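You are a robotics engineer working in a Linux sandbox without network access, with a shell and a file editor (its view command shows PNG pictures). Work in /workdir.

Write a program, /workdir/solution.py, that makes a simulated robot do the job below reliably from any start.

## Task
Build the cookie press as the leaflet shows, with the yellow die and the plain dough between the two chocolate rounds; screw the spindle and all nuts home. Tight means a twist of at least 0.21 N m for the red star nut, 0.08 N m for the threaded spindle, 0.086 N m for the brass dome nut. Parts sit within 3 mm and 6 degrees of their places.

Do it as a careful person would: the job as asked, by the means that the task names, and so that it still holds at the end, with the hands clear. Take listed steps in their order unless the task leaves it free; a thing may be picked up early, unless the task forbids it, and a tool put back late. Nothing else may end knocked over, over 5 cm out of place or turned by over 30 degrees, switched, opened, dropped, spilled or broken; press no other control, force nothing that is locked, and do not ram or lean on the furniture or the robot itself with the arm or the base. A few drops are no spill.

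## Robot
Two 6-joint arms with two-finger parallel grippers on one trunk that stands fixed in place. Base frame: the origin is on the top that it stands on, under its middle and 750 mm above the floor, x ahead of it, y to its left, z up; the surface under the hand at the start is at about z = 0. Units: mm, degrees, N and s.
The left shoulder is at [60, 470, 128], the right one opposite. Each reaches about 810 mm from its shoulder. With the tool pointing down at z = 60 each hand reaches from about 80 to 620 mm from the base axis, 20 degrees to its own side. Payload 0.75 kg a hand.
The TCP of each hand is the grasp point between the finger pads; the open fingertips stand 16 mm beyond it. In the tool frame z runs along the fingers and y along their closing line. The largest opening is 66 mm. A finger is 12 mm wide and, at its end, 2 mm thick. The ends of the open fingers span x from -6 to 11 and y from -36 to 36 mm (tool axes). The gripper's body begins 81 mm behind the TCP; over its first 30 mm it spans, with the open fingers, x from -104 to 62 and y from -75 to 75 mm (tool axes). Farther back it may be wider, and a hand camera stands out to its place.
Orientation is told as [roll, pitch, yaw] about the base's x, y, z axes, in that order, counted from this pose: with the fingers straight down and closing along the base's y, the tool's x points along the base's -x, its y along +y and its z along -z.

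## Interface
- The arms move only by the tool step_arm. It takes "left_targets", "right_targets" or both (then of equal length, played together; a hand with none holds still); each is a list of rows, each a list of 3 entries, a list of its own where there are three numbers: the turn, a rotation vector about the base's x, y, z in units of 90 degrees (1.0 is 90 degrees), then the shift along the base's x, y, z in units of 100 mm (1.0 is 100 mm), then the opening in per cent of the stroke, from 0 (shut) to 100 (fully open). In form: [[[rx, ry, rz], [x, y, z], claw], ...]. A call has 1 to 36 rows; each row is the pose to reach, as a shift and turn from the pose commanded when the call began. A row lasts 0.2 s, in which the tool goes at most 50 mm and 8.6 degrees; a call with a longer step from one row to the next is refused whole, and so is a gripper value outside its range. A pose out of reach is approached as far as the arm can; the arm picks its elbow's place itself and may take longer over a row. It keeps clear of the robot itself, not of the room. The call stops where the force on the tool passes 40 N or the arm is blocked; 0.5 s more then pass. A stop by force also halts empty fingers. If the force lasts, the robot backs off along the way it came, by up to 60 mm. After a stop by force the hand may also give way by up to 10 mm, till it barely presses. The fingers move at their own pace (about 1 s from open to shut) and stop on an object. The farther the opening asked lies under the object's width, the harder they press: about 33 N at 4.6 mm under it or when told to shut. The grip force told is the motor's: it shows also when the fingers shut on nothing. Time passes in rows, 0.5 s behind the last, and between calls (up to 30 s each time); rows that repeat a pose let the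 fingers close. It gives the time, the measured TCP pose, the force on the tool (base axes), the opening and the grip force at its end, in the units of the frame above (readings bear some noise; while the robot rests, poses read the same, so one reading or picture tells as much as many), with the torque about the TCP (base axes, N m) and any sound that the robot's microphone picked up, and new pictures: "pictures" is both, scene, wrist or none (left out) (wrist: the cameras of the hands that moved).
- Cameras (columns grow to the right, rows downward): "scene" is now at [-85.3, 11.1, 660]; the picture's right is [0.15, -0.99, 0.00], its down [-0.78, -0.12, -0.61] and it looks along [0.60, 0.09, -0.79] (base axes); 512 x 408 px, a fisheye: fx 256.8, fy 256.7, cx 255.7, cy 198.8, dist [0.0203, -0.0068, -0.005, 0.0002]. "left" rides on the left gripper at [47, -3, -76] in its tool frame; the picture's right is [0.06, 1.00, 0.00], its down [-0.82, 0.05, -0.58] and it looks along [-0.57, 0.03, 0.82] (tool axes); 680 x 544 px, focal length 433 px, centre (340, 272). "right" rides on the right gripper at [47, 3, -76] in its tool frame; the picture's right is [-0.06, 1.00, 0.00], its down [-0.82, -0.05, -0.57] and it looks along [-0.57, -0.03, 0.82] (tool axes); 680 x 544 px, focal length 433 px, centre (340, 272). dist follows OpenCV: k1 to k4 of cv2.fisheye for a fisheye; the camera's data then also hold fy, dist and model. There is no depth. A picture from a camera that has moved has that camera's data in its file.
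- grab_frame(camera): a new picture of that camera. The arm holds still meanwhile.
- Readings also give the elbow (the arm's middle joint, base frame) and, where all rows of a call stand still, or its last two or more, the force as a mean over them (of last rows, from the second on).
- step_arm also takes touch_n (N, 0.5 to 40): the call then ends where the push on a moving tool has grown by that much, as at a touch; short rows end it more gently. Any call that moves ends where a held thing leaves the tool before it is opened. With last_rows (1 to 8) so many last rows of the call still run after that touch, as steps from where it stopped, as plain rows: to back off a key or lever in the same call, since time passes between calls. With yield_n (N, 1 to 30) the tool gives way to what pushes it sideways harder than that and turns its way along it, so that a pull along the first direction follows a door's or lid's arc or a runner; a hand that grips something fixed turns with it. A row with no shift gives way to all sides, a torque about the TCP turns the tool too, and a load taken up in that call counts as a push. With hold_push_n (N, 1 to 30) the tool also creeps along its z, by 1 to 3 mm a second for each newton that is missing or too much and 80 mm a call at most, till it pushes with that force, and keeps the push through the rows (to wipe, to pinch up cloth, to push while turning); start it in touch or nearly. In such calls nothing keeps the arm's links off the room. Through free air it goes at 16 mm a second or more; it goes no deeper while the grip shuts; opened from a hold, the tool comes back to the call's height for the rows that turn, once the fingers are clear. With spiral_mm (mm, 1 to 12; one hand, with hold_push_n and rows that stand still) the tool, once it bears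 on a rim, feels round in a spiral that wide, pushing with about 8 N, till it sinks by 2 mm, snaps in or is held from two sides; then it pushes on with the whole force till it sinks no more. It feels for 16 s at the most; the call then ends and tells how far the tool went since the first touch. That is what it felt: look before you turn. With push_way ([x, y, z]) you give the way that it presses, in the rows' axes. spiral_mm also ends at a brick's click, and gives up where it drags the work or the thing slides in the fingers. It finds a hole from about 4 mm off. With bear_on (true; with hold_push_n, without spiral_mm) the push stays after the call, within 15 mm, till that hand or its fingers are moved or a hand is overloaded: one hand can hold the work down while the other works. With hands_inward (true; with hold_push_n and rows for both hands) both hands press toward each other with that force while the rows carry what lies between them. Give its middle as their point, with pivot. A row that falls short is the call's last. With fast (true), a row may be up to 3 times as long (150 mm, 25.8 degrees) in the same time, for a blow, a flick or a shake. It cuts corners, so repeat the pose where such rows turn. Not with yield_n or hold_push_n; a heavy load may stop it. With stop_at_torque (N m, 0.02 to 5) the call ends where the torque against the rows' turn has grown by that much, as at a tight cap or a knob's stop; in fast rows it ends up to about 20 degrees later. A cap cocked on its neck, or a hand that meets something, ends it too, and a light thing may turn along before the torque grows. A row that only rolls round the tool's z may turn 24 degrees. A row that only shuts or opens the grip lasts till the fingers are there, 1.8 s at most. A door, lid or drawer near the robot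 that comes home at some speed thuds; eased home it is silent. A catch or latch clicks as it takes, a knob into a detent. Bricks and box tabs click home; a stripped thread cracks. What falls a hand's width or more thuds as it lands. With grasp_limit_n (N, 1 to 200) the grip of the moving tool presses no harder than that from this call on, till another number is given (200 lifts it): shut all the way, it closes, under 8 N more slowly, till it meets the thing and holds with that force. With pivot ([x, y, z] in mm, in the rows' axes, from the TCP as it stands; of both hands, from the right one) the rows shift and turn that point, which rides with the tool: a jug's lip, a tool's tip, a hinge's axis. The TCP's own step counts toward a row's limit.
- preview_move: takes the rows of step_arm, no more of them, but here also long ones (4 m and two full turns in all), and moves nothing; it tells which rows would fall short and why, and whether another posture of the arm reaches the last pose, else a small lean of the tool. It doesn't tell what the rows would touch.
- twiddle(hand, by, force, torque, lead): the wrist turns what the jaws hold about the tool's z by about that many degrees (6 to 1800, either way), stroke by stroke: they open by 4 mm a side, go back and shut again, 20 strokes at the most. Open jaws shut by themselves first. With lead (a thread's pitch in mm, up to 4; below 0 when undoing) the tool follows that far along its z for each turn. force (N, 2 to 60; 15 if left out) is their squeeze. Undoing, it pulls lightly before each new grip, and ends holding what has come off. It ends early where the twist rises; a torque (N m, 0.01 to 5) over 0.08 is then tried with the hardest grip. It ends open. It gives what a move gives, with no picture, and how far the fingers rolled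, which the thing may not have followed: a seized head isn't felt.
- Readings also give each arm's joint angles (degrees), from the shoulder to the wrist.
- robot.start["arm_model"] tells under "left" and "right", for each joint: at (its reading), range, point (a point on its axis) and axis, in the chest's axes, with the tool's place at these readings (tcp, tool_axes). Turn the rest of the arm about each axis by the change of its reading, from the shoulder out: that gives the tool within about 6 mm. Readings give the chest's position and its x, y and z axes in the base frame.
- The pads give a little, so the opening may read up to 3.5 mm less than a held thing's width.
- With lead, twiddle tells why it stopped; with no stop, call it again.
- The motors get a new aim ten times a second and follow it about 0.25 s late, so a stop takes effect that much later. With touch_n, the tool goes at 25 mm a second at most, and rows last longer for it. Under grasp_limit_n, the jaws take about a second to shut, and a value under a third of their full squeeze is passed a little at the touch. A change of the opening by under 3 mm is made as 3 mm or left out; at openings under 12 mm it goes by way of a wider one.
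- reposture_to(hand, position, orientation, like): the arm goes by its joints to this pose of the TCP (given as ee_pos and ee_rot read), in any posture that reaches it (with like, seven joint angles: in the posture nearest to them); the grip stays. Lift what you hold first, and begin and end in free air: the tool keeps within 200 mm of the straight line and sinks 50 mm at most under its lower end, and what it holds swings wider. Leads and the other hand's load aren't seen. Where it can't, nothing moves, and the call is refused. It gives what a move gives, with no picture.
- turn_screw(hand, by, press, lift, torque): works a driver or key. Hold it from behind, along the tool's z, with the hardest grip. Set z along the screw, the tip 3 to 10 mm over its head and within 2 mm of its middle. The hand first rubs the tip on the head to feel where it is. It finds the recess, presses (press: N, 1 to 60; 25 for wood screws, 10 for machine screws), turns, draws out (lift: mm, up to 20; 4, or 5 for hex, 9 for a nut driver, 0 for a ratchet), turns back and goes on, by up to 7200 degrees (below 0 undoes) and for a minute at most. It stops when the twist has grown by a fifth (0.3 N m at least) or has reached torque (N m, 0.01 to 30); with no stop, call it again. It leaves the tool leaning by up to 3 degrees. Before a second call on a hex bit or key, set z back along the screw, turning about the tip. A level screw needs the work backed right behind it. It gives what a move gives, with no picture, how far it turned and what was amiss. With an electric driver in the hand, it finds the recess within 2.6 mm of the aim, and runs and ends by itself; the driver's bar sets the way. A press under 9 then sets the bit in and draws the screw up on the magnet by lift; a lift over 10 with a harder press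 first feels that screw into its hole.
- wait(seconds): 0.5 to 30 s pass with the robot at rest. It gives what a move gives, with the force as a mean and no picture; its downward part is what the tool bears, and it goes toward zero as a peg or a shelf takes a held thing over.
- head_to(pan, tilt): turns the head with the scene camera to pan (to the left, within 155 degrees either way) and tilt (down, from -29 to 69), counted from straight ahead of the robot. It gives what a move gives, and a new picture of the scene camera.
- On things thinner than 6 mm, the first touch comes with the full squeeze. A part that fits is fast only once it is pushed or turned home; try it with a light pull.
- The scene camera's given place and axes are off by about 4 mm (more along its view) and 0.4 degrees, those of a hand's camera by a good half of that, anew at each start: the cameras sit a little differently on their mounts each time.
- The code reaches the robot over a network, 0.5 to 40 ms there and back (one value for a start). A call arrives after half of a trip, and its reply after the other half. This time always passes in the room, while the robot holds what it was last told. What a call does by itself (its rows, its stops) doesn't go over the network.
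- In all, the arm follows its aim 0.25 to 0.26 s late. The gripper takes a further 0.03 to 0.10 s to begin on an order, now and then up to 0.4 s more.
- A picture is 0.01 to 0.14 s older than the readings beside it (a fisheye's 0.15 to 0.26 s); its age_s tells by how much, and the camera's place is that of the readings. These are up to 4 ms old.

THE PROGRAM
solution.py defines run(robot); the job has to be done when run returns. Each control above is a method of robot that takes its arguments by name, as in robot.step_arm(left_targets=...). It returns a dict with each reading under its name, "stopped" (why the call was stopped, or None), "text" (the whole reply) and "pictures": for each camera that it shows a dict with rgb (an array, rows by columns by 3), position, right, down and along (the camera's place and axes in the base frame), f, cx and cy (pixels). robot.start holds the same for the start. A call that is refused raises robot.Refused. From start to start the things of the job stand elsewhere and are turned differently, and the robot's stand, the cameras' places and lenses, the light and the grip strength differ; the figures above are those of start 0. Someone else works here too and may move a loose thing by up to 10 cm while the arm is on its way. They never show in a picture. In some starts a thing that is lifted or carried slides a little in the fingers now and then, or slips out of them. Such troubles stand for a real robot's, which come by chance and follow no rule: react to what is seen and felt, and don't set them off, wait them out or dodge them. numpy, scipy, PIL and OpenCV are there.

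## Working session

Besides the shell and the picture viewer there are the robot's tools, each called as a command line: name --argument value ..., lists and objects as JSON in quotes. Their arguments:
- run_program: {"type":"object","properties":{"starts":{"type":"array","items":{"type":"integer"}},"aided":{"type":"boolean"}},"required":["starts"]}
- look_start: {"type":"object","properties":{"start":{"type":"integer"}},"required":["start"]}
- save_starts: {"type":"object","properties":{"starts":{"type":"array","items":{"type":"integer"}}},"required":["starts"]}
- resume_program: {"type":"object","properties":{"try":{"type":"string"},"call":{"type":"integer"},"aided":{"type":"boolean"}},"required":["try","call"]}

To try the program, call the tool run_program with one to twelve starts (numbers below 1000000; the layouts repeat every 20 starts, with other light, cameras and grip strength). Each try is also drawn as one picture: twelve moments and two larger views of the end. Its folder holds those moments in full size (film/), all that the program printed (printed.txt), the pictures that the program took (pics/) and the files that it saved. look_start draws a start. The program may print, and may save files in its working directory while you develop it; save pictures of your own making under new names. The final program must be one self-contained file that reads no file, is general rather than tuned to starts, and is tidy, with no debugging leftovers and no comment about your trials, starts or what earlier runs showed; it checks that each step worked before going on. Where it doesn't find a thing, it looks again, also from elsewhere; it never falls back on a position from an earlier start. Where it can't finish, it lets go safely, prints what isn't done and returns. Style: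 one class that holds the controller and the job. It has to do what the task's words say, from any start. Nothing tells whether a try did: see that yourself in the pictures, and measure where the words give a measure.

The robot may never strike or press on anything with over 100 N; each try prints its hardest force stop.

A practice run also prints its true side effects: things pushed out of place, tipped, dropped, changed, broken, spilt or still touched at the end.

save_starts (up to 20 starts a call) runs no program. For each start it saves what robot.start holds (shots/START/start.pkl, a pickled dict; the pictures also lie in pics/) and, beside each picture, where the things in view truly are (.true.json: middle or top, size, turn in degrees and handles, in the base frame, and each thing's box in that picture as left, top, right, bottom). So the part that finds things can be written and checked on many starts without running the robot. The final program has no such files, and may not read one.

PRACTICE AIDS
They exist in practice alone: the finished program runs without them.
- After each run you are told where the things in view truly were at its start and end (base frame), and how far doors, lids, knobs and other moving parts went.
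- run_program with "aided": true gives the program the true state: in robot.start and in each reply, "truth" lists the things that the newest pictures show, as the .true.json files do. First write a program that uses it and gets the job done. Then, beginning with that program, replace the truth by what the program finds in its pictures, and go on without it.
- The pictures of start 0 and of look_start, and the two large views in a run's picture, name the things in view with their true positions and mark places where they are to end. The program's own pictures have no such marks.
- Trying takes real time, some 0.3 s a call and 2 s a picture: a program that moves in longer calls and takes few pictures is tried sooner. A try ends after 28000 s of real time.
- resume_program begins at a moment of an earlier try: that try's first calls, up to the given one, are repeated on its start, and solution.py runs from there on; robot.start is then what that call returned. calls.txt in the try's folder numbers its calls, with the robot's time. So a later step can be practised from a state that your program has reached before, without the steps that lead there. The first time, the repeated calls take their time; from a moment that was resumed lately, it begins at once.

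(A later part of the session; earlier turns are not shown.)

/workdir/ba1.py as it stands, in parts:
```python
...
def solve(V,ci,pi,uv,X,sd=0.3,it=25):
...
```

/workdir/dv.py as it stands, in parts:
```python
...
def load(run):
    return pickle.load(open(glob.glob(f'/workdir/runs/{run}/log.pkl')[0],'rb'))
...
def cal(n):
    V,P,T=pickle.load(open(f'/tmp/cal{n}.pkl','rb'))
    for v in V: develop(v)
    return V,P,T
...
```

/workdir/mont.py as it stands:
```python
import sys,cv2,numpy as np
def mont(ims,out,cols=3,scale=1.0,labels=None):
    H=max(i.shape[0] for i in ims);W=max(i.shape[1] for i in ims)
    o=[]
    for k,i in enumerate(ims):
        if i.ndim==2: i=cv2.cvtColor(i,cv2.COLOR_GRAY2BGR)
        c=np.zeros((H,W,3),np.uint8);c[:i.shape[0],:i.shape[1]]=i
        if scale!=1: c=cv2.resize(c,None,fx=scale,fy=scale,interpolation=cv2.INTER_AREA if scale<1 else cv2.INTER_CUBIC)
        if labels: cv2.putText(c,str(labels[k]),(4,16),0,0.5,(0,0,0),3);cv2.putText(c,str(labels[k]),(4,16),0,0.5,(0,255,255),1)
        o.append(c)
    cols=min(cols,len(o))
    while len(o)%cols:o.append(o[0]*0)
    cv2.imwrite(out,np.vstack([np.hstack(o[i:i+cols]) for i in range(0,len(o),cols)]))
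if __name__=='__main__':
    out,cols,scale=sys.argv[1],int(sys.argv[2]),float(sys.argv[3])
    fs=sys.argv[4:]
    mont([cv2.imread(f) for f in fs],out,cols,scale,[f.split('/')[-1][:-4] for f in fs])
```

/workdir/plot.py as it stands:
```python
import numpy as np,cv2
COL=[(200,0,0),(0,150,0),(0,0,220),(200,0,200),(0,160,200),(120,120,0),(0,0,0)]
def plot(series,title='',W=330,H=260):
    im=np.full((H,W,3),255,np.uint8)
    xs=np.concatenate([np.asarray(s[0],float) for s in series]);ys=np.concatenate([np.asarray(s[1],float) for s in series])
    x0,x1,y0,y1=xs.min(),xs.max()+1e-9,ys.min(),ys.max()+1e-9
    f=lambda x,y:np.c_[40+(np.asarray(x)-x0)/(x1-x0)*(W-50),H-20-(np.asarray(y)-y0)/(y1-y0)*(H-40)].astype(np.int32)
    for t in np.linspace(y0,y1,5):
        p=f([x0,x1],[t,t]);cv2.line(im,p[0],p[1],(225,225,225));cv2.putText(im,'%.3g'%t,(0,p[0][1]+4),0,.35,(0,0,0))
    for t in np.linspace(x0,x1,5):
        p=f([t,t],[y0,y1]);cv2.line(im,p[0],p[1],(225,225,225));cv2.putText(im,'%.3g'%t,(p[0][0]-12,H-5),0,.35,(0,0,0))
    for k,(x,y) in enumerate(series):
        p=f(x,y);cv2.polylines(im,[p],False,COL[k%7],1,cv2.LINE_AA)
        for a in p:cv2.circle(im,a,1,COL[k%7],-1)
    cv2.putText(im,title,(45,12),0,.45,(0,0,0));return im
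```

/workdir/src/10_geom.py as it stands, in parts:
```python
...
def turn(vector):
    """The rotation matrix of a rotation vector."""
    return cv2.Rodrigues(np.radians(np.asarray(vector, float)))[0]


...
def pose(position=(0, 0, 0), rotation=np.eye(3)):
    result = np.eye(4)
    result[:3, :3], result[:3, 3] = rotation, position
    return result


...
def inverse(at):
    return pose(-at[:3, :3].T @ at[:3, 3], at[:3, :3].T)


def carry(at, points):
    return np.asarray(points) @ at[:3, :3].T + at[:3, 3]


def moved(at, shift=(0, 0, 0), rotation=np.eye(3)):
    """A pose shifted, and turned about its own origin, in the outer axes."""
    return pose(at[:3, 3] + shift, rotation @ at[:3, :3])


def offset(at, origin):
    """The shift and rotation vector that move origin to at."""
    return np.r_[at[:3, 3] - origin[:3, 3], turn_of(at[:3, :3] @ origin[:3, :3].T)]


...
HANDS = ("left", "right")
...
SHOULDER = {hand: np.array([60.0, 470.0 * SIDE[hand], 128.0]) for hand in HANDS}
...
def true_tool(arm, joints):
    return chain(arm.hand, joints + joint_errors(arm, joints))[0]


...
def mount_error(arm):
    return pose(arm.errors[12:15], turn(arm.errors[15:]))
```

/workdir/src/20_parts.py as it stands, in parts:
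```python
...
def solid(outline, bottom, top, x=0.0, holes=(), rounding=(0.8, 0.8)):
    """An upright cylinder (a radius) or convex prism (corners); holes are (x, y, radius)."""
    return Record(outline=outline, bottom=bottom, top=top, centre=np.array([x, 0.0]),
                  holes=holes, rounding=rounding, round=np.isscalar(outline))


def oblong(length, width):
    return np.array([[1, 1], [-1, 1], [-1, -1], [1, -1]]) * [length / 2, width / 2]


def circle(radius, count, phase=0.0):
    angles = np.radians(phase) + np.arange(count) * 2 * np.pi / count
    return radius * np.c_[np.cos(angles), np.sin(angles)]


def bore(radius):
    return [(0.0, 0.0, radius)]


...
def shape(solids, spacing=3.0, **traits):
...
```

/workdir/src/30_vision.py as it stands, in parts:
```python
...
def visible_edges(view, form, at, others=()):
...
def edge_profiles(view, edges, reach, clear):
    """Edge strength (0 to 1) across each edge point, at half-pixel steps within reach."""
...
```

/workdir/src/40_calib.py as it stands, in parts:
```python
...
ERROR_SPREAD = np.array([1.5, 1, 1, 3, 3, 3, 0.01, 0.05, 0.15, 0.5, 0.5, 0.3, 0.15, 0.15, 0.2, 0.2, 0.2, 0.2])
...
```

```bash
cd /workdir && cat > src/25_catalogue.py <<'E'
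POST_X, POST_TOP, COLLAR_TOP = 64.0, 202.0, 52.0


def post(x):
    return [solid(9, 14, COLLAR_TOP, x, rounding=(0, 0.6)), solid(5, COLLAR_TOP, 176, x, rounding=(0, 1)),
            solid(3.9, 176, POST_TOP, x, rounding=(0, 1.5))]


def plate(width, thickness, holes=()):
    return solid(oblong(158, width), 0, thickness, rounding=(0.2, 0.2),
                 holes=[*holes, (POST_X, 0, 5.8), (-POST_X, 0, 5.8)])


# repeat: the turn about its z after which a part is the same again (0 if it is round).
FORMS = {
    "base": shape([solid(oblong(180, 115), 0, 14, rounding=(3, 3)), solid(33, 14, 16.5, holes=bore(30.6), rounding=(0, 0.8)),
                   *post(POST_X), *post(-POST_X)], colour="teal", repeat=180),
    "dish": shape([solid(29, 0, 16, holes=bore(26.5), rounding=(2.5, 0.8)), solid(26.5, 0, 2.5, rounding=(0, 0))],
                  colour="steel", repeat=0),
    "cradle": shape([plate(58, 10, bore(23.5))], colour="teal", repeat=180),
    "cup": shape([solid(22, 0, 13, holes=bore(18.5)), solid(28, 8, 30, holes=bore(23.7), rounding=(1.5, 1.5))],
                 colour="brass", repeat=0),
    "yellow die": shape([solid(22.5, 0, 9, holes=[(x, y, 4.1) for x, y in circle(10.5, 6)])], 2.5,
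                        colour="yellow", repeat=60),
    "red die": shape([solid(22.5, 0, 9)], colour="red", repeat=0),
    "blue die": shape([solid(22.5, 0, 9)], colour="blue", repeat=0),
    "barrel": shape([solid(22.5, 0, 80, holes=bore(20), rounding=(0.3, 0.3))], colour="clear", repeat=0),
    "chocolate dough": shape([solid(18, 0, 22, rounding=(2.6, 2.6))], colour="brown", repeat=0),
    "plain dough": shape([solid(18, 0, 22, rounding=(2.6, 2.6))], colour="cream", repeat=0),
    "piston": shape([solid(19, 0, 11, rounding=(1.5, 1.5)), solid(7, 11, 26, rounding=(0, 1.2))], 2.5,
                    colour="white", repeat=0),
    "spacer": shape([solid(9, 0, 110, holes=bore(6), rounding=(1, 1))], 2.5, colour="steel", repeat=0),
    "bridge": shape([plate(32, 14), solid(13, 14, 20, holes=bore(6.8), rounding=(0, 1.2))], colour="teal", repeat=180),
    "star nut": shape([solid(circle(16.2, 6), 2.5, 17, holes=bore(4.6), rounding=(0.3, 0.3)),
                       solid(9, 0, 2.5, holes=bore(4.6), rounding=(0.3, 0))], 2, colour="red", repeat=60),
    "holder": shape([solid(14, 0, 26, holes=bore(7.3), rounding=(0, 1.5))], 2, colour="wood", repeat=0),
    "spindle": shape([solid(5.5, 0, 48, rounding=(2, 0)), solid(circle(14.6, 8, 22.5), 48, 63, rounding=(0.5, 0.5)),
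                      solid(4, 63, 86, rounding=(0, 1))], 2, colour="steel", repeat=45),
    "hand grip": shape([solid(29, 0, 12, holes=bore(23.5), rounding=(2, 2)), solid(11, 0, 12, holes=bore(4.8))], 2.5,
                       colour="black", repeat=0),
    "dome nut": shape([solid(12, 0, 16), solid(10.7, 12, 22, rounding=(0, 8))], 2, colour="brass", repeat=0),
}


E
cat >> dv.py <<'E'
KEY={'base':'base','dish':'dish','cradle':'cradle','cup':'cup','yellow fl':'yellow die','barrel':'barrel','choc':'chocolate dough','plain':'plain dough','piston':'piston','spacer':'spacer','bridge':'bridge','star nut':'star nut','hand grip':'hand grip'}
def truth_items(T):
    return [(k,pose(t['centre'][:2]+t['foot_top_z'][:1],turn(Z*t['yaw'])),t.get('tilt',0)) for t in T for s,k in KEY.items() if s in t['name']]
def overlay(v,items):
    im=np.ascontiguousarray(v.rgb[...,::-1])
    for form,at in items:
        e=visible_edges(v,form,at,[o for o in items if o[1] is not at])
        for q,o in zip(e.pixels,e.outline): cv2.circle(im,(q*16).astype(int),12,(255,0,255) if o else (0,0,255),-1,cv2.LINE_AA,4)
    return im
E
cat > /tmp/a.py <<'E'
from dv import *
V,P,T=cal(116);I=[(FORMS[k],a) for k,a,_ in truth_items(T)]
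ids=[23,24,25,31,34,44,45,48,51,53,58,59]
mont([overlay(V[i],I) for i in ids],'v/a.png',4,.7,ids)
E
./py /tmp/a.py
```

```text
(no output)
```

View /workdir/v/a.png

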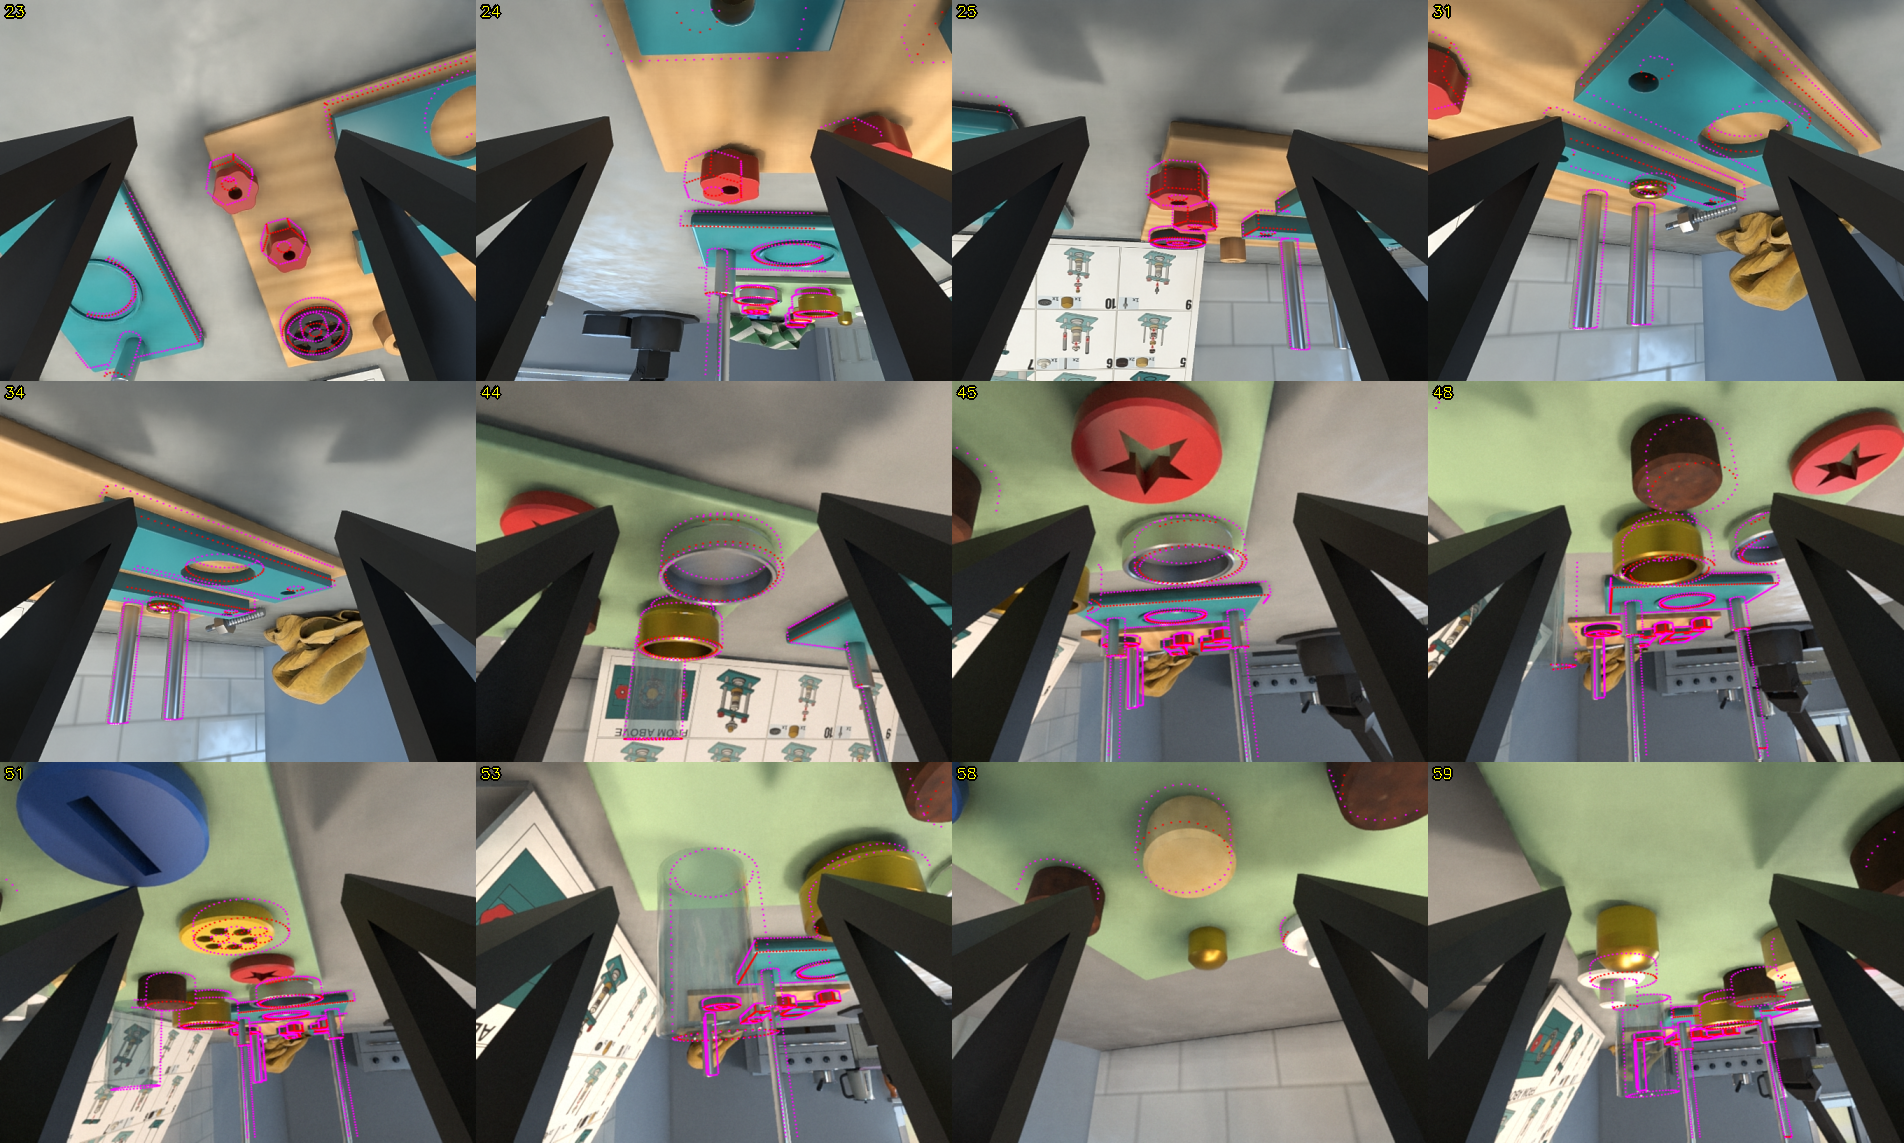

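```bash
cd /workdir && cat > exp/scenefit.py <<'E'
from dv import *
def normal(v,items,reach):
    M=np.zeros((6,6));b=np.zeros(6);sc=[];c=v.camera[:3,3]
    for form,at in items:
        if carry(inverse(v.camera),at[:3,3])[2]<20 or form.colour=='clear':continue
        edges=visible_edges(v,form,at,[o for o in items if o[1] is not at])
        if len(edges.points)<6:continue
        steps,strength=edge_profiles(v,edges,reach+1,False)
        before,here,after=strength[:,:-2],strength[:,1:-1],strength[:,2:]
        merit=here**2*((here>=before)&(here>=after))*np.exp(-(steps[1:-1]/reach)**2)
        pick=np.arange(len(merit)),merit.argmax(1);miss=steps[1:-1][pick[1]]
        local=carry(inverse(v.camera),edges.points)
        rate=np.c_[edges.normal,-(edges.normal*local[:,:2]).sum(1)/local[:,2]]*v.focal/local[:,2:]@v.camera[:3,:3].T
        rate=-np.c_[rate,np.radians(np.cross(edges.points-c,rate))];w=merit[pick]*np.where(edges.outline,1,.2)/(.8*reach)**2
        M+=rate.T@(rate*w[:,None]);b+=rate.T@(miss*w);sc+=list(merit[pick][edges.outline])
    return M,b,np.sum(sc)/(len(sc)+20)
def work(a):
    n,i=a;V,P,T=C[n];v=V[i];I=[(FORMS[k],a) for k,a,_ in truth_items(T)];c0=v.camera;best=None;rng=np.random.default_rng(0)
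    K=np.diag(1/np.array([6,6,4,.6,.6,.6])**2)
    for t in range(4):
        v.camera=moved(c0,rng.normal(size=3)*[4,4,1]*(t>0))
        for reach in(30,22,16,12,8,5,3,3):
            M,b,sc=normal(v,I,reach);s=np.linalg.solve(M+K,b-K@offset(v.camera,c0));v.camera=moved(v.camera,s[:3],turn(s[3:]))
        if best is None or sc>best[0]:best=(sc,v.camera,M)
    return (n,i,v.arm.hand,v.joints,v.mount,v.arm.errors,c0)+best
C={n:cal(n) for n in(107,116)}
from multiprocessing import Pool
R=Pool(2).map(work,[(n,i) for n in C for i in range(len(C[n][0]))]);pickle.dump(R,open('/tmp/sf.pkl','wb'))
np.set_printoptions(precision=1)
for r in R:
    if r[0]==116 and r[2]=='left':print(r[1],r[3].round(),round(r[7],2),offset(r[8],r[6]))
E
time ./py exp/scenefit.py
```

```text
0 [-46.   8. -18.   1.  90.  -6.] 0.53 [-6.4 -1.1  0.1 -0.1  0.1  0.2]
2 [-31.  21. -39. -30.  97.  -5.] 0.56 [-7.4 -0.3  1.  -0.1 -0.1  0.2]
4 [-50.  16. -45.  11.  99. -84.] 0.56 [-4.8 -0.9  1.1 -0.1  0.2  0.5]
6 [ -8.   2. -25. -38. 104. -57.] 0.58 [-7.9 -0.7 -1.6 -0.1 -0.1  0.2]
8 [ -0. -43.   9. -17.  96. -43.] 0.56 [-7.4 -1.1 -0.3 -0.1  0.2  0.3]
10 [-45. -45.  31.  28.  59. -50.] 0.0 [0. 0. 0. 0. 0. 0.]
12 [-97. -11.  12.  56. 101. -75.] 0.51 [-5.  -0.7 -0.9 -0.1 -0.1  0.1]
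14 [-62. -34.  30. -20.  59. -45.] 0.56 [-6.3 -0.6 -1.5 -0.4  0.1  0.2]
16 [-100.  -40.   31.   38.   85. -158.] 0.58 [-6.9 -0.2 -0.5 -0.2  0.   0.4]
18 [ 20. -42.  50. -40.  71.   3.] 0.55 [-8.5 -0.7 -1.2 -0.3  0.2  0.2]
20 [ 5. 16. 12.  6. 72. 37.] 0.38 [-8.5 -1.1 -0.8 -0.   0.3  0.1]
21 [ 25.   9.  31. -34.  50.  97.] 0.53 [-8.3 -1.1 -1.3 -0.   0.1 -0.1]
22 [-11. -25.  66.  43.  26. -62.] 0.54 [-8.7 -1.3 -1.2 -0.   0.3  0.3]
23 [-44.  -4.  26.  -4.  80. -19.] 0.5 [-7.5 -0.5 -0.5 -0.5  0.2  0.3]
24 [-18.  -3.  44. -33.  53. 103.] 0.6 [-9.2 -1.5 -0.5 -0.1  0.1  0.2]
25 [ -77.   -1.   50.   48.   52. -117.] 0.58 [-9.8 -2.1  0.8 -0.2  0.2  0.2]
26 [-28.  27.  -2.  -0.  78.   0.] 0.38 [-7.8 -0.6  0.1 -0.2 -0.  -0. ]
27 [-18.  -6.  42. -20.  35.  40.] 0.48 [-9.  -1.4 -1.2 -0.3 -0.1  0.3]
28 [-39. -13.  56.  44.  20. -59.] 0.54 [-7.7 -0.9 -0.9 -0.3  0.3  0.1]
29 [-14.   4.  26.  -0.  71.   0.] 0.46 [-8.9 -1.  -1.3 -0.2  0.   0.3]
30 [ 10. -14.  53. -33.  45.  82.] 0.57 [-9.5 -1.4 -1.  -0.1  0.2  0.2]
31 [ -56.   -4.   48.   43.   60. -118.] 0.58 [-8.2 -0.7 -0.3 -0.2  0.1  0.3]
32 [-18.  -7.  42.  -1.  68.   0.] 0.55 [-8.5 -1.3 -1.3 -0.2  0.1  0.1]
33 [ 21. -14.  55. -31.  58. 112.] 0.61 [-9.8 -2.2 -1.3 -0.1  0.1  0.2]
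34 [ -70.  -12.   59.   40.   61. -127.] 0.59 [-8.1 -1.4 -0.6 -0.2  0.1  0.3]
35 [-4. 16. -3. -1. 90.  1.] 0.4 [-9.2  0.5  0.8 -0.4 -0.3  0.1]
36 [  1.  -4.  31. -13.  43.  29.] 0.41 [-9.  -0.9 -0.1  0.1  0.3  0.2]
37 [-10. -11.  42.  22.  29. -32.] 0.4 [-8.9  0.2  0.4 -0.2  0.1  0. ]
38 [-57.  16. -23.  -6. 106. -39.] 0.54 [-7.   0.1  0.1 -0.3  0.1  0.2]
39 [-49. -16.  20. -13.  65.  29.] 0.54 [-7.1 -2.3 -0.2 -0.1  0.1  0.1]
40 [-83.  -3.  14.  36.  75. -83.] 0.53 [-6.5 -0.1  0.2 -0.3 -0.   0.2]
41 [-29.  -0.  31. -28.  52.  74.] 0.56 [-8.3 -2.2  0.9  0.   0.   0.1]
42 [ -86.   10.   25.   41.   61. -107.] 0.55 [-7.4 -0.   2.  -0.2  0.2 -0.2]
real	0m54.486s
user	1m46.169s
sys	0m0.660s
```

```bash
cd /workdir && cat > /tmp/a.py <<'E'
from dv import *
from scipy.optimize import least_squares
R=pickle.load(open('/tmp/sf.pkl','rb'))
for n in(107,116):
  for h in HANDS:
    S=[r for r in R if r[0]==n and r[2]==h and r[7]>.42]
    L=[np.linalg.cholesky(np.linalg.inv(np.linalg.inv(r[9]+1e-6*np.eye(6))+np.diag([.5,.5,.5,.1,.1,.1])**2)).T for r in S]
    for name,sig in(('shift',[10]*3+[1e-4]*8),('shift+tilt',[10]*3+[1]*2+[1e-4]*6),('shift+gain',[10]*3+[1e-4]*2+[1]*6)):
        sp=np.r_[ERROR_SPREAD,sig];x0=np.zeros(29);x0[12:15]=S[0][5][12:15]
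        def raw(x):
            a=Record(hand=h,errors=x[:18])
            return [offset(r[8],pose(x[18:21])@pose(SHOULDER[h],turn([*x[21:23],0]))@pose(-SHOULDER[h])@true_tool(a,r[3]*(1+x[23:]/100))@mount_error(a)@r[4]) for r in S]
        o=least_squares(lambda x:np.r_[np.concatenate([l@d for l,d in zip(L,raw(x))]),(x-x0)/sp],x0,loss='soft_l1',x_scale=sp,max_nfev=12)
        print(n,h,name,round(o.cost,1),o.x[:12],o.x[18:],np.median(abs(np.array(raw(o.x))),0))
E
./py /tmp/a.py
```

```text
107 left shift 53.1 [-0.52  0.16 -0.08  1.49  1.58 -0.69  0.    0.   -0.07  0.12 -0.06  0.  ] [ 3.43 -1.3  -0.68  0.    0.   -0.    0.   -0.   -0.   -0.   -0.  ] [0.34 0.36 0.47 0.11 0.1  0.05]
107 left shift+tilt 43.0 [-0.5  -0.02 -0.19  1.46  1.63 -0.69  0.   -0.01 -0.05 -0.04 -0.02  0.02] [ 3.07 -1.07 -0.76  0.24  0.21 -0.    0.    0.    0.   -0.   -0.  ] [0.44 0.29 0.39 0.05 0.08 0.03]
107 left shift+gain 51.4 [-0.54  0.17 -0.07  1.5   1.73 -0.7   0.   -0.01 -0.07 -0.14 -0.12  0.03] [ 3.28 -1.18 -0.97  0.    0.   -0.05  0.   -0.11 -0.27 -0.19 -0.06] [0.31 0.31 0.47 0.11 0.1  0.06]
107 right shift 27.8 [ 0.02  0.48 -0.28  0.05 -0.17  0.18  0.    0.   -0.05 -0.11 -0.09 -0.04] [-2.92 -0.32  0.65 -0.   -0.   -0.   -0.    0.   -0.   -0.   -0.  ] [0.4  0.65 0.42 0.07 0.08 0.13]
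107 right shift+tilt 27.1 [ 0.02  0.52 -0.27  0.08 -0.15  0.19  0.    0.   -0.05 -0.08 -0.09 -0.04] [-2.97 -0.34  0.55 -0.02 -0.09 -0.   -0.    0.   -0.   -0.   -0.  ] [0.48 0.61 0.45 0.07 0.13 0.14]
107 right shift+gain 26.7 [ 0.12  0.52 -0.39  0.06 -0.05  0.19 -0.    0.01 -0.05 -0.25 -0.14 -0.03] [-3.34 -0.78  0.47 -0.   -0.   -0.21 -0.25 -0.07 -0.15 -0.19 -0.08] [0.53 0.65 0.46 0.09 0.11 0.12]
116 left shift 41.4 [ 0.09  0.24 -0.65  0.27 -1.15 -0.66  0.   -0.01 -0.08  0.14  0.02  0.06] [-8.92 -2.57 -1.69 -0.    0.    0.   -0.    0.   -0.    0.    0.  ] [0.48 0.5  0.46 0.07 0.12 0.07]
116 left shift+tilt 30.7 [ 0.08  0.23 -0.85  0.3  -1.17 -0.63 -0.   -0.01 -0.02  0.06 -0.12  0.02] [-9.07 -2.52 -1.21 -0.11  0.19  0.   -0.    0.   -0.   -0.    0.  ] [0.31 0.29 0.33 0.04 0.07 0.08]
116 left shift+gain 39.6 [ 0.13  0.19 -0.75  0.27 -1.26 -0.64  0.   -0.   -0.05 -0.14  0.04  0.07] [-8.75 -2.69 -1.61 -0.    0.    0.1   0.07  0.15 -0.27  0.18  0.03] [0.51 0.5  0.45 0.07 0.12 0.07]
116 right shift 22.6 [ 1.22  0.27  0.54 -4.   -2.06  1.08 -0.    0.   -0.09  0.05  0.02 -0.02] [-5.73  2.81  2.43 -0.   -0.   -0.    0.    0.    0.   -0.   -0.  ] [0.44 0.73 0.59 0.09 0.07 0.05]
116 right shift+tilt 15.8 [ 1.21  0.15  0.58 -3.93 -1.96  1.12 -0.    0.   -0.12 -0.07 -0.08 -0.05] [-5.91  2.69  2.04 -0.27 -0.06 -0.    0.    0.    0.   -0.   -0.  ] [0.45 0.94 0.42 0.1  0.1  0.07]
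116 right shift+gain 26.3 [ 1.12  0.17  0.29 -4.   -2.06  1.01  0.    0.    0.01  0.04  0.04 -0.  ] [-6.19  3.58  1.9  -0.   -0.   -0.02  0.03  0.06 -0.14  0.04 -0.07] [0.46 0.85 0.6  0.14 0.11 0.05]
```

```bash
cd /workdir && ls && ls src exp && wc -l src/*
```

```text
ba0.py
ba1.py
build.py
dev_log.py
dv.py
exp
fake.py
lg.py
mont.py
pics
plot.py
py
runs
shots
solution.py
src
start0
v
exp:
base.py
close.py
collect.py
dims.py
dry.py
kin.py
mkcal.py
scenefit.py
tiny.py

src:
10_geom.py
15_body.py
20_parts.py
25_catalogue.py
30_vision.py
40_calib.py
50_arms.py
60_look.py
  164 src/10_geom.py
   54 src/15_body.py
   73 src/20_parts.py
   44 src/25_catalogue.py
  156 src/30_vision.py
  114 src/40_calib.py
  123 src/50_arms.py
   15 src/60_look.py
  743 total
```

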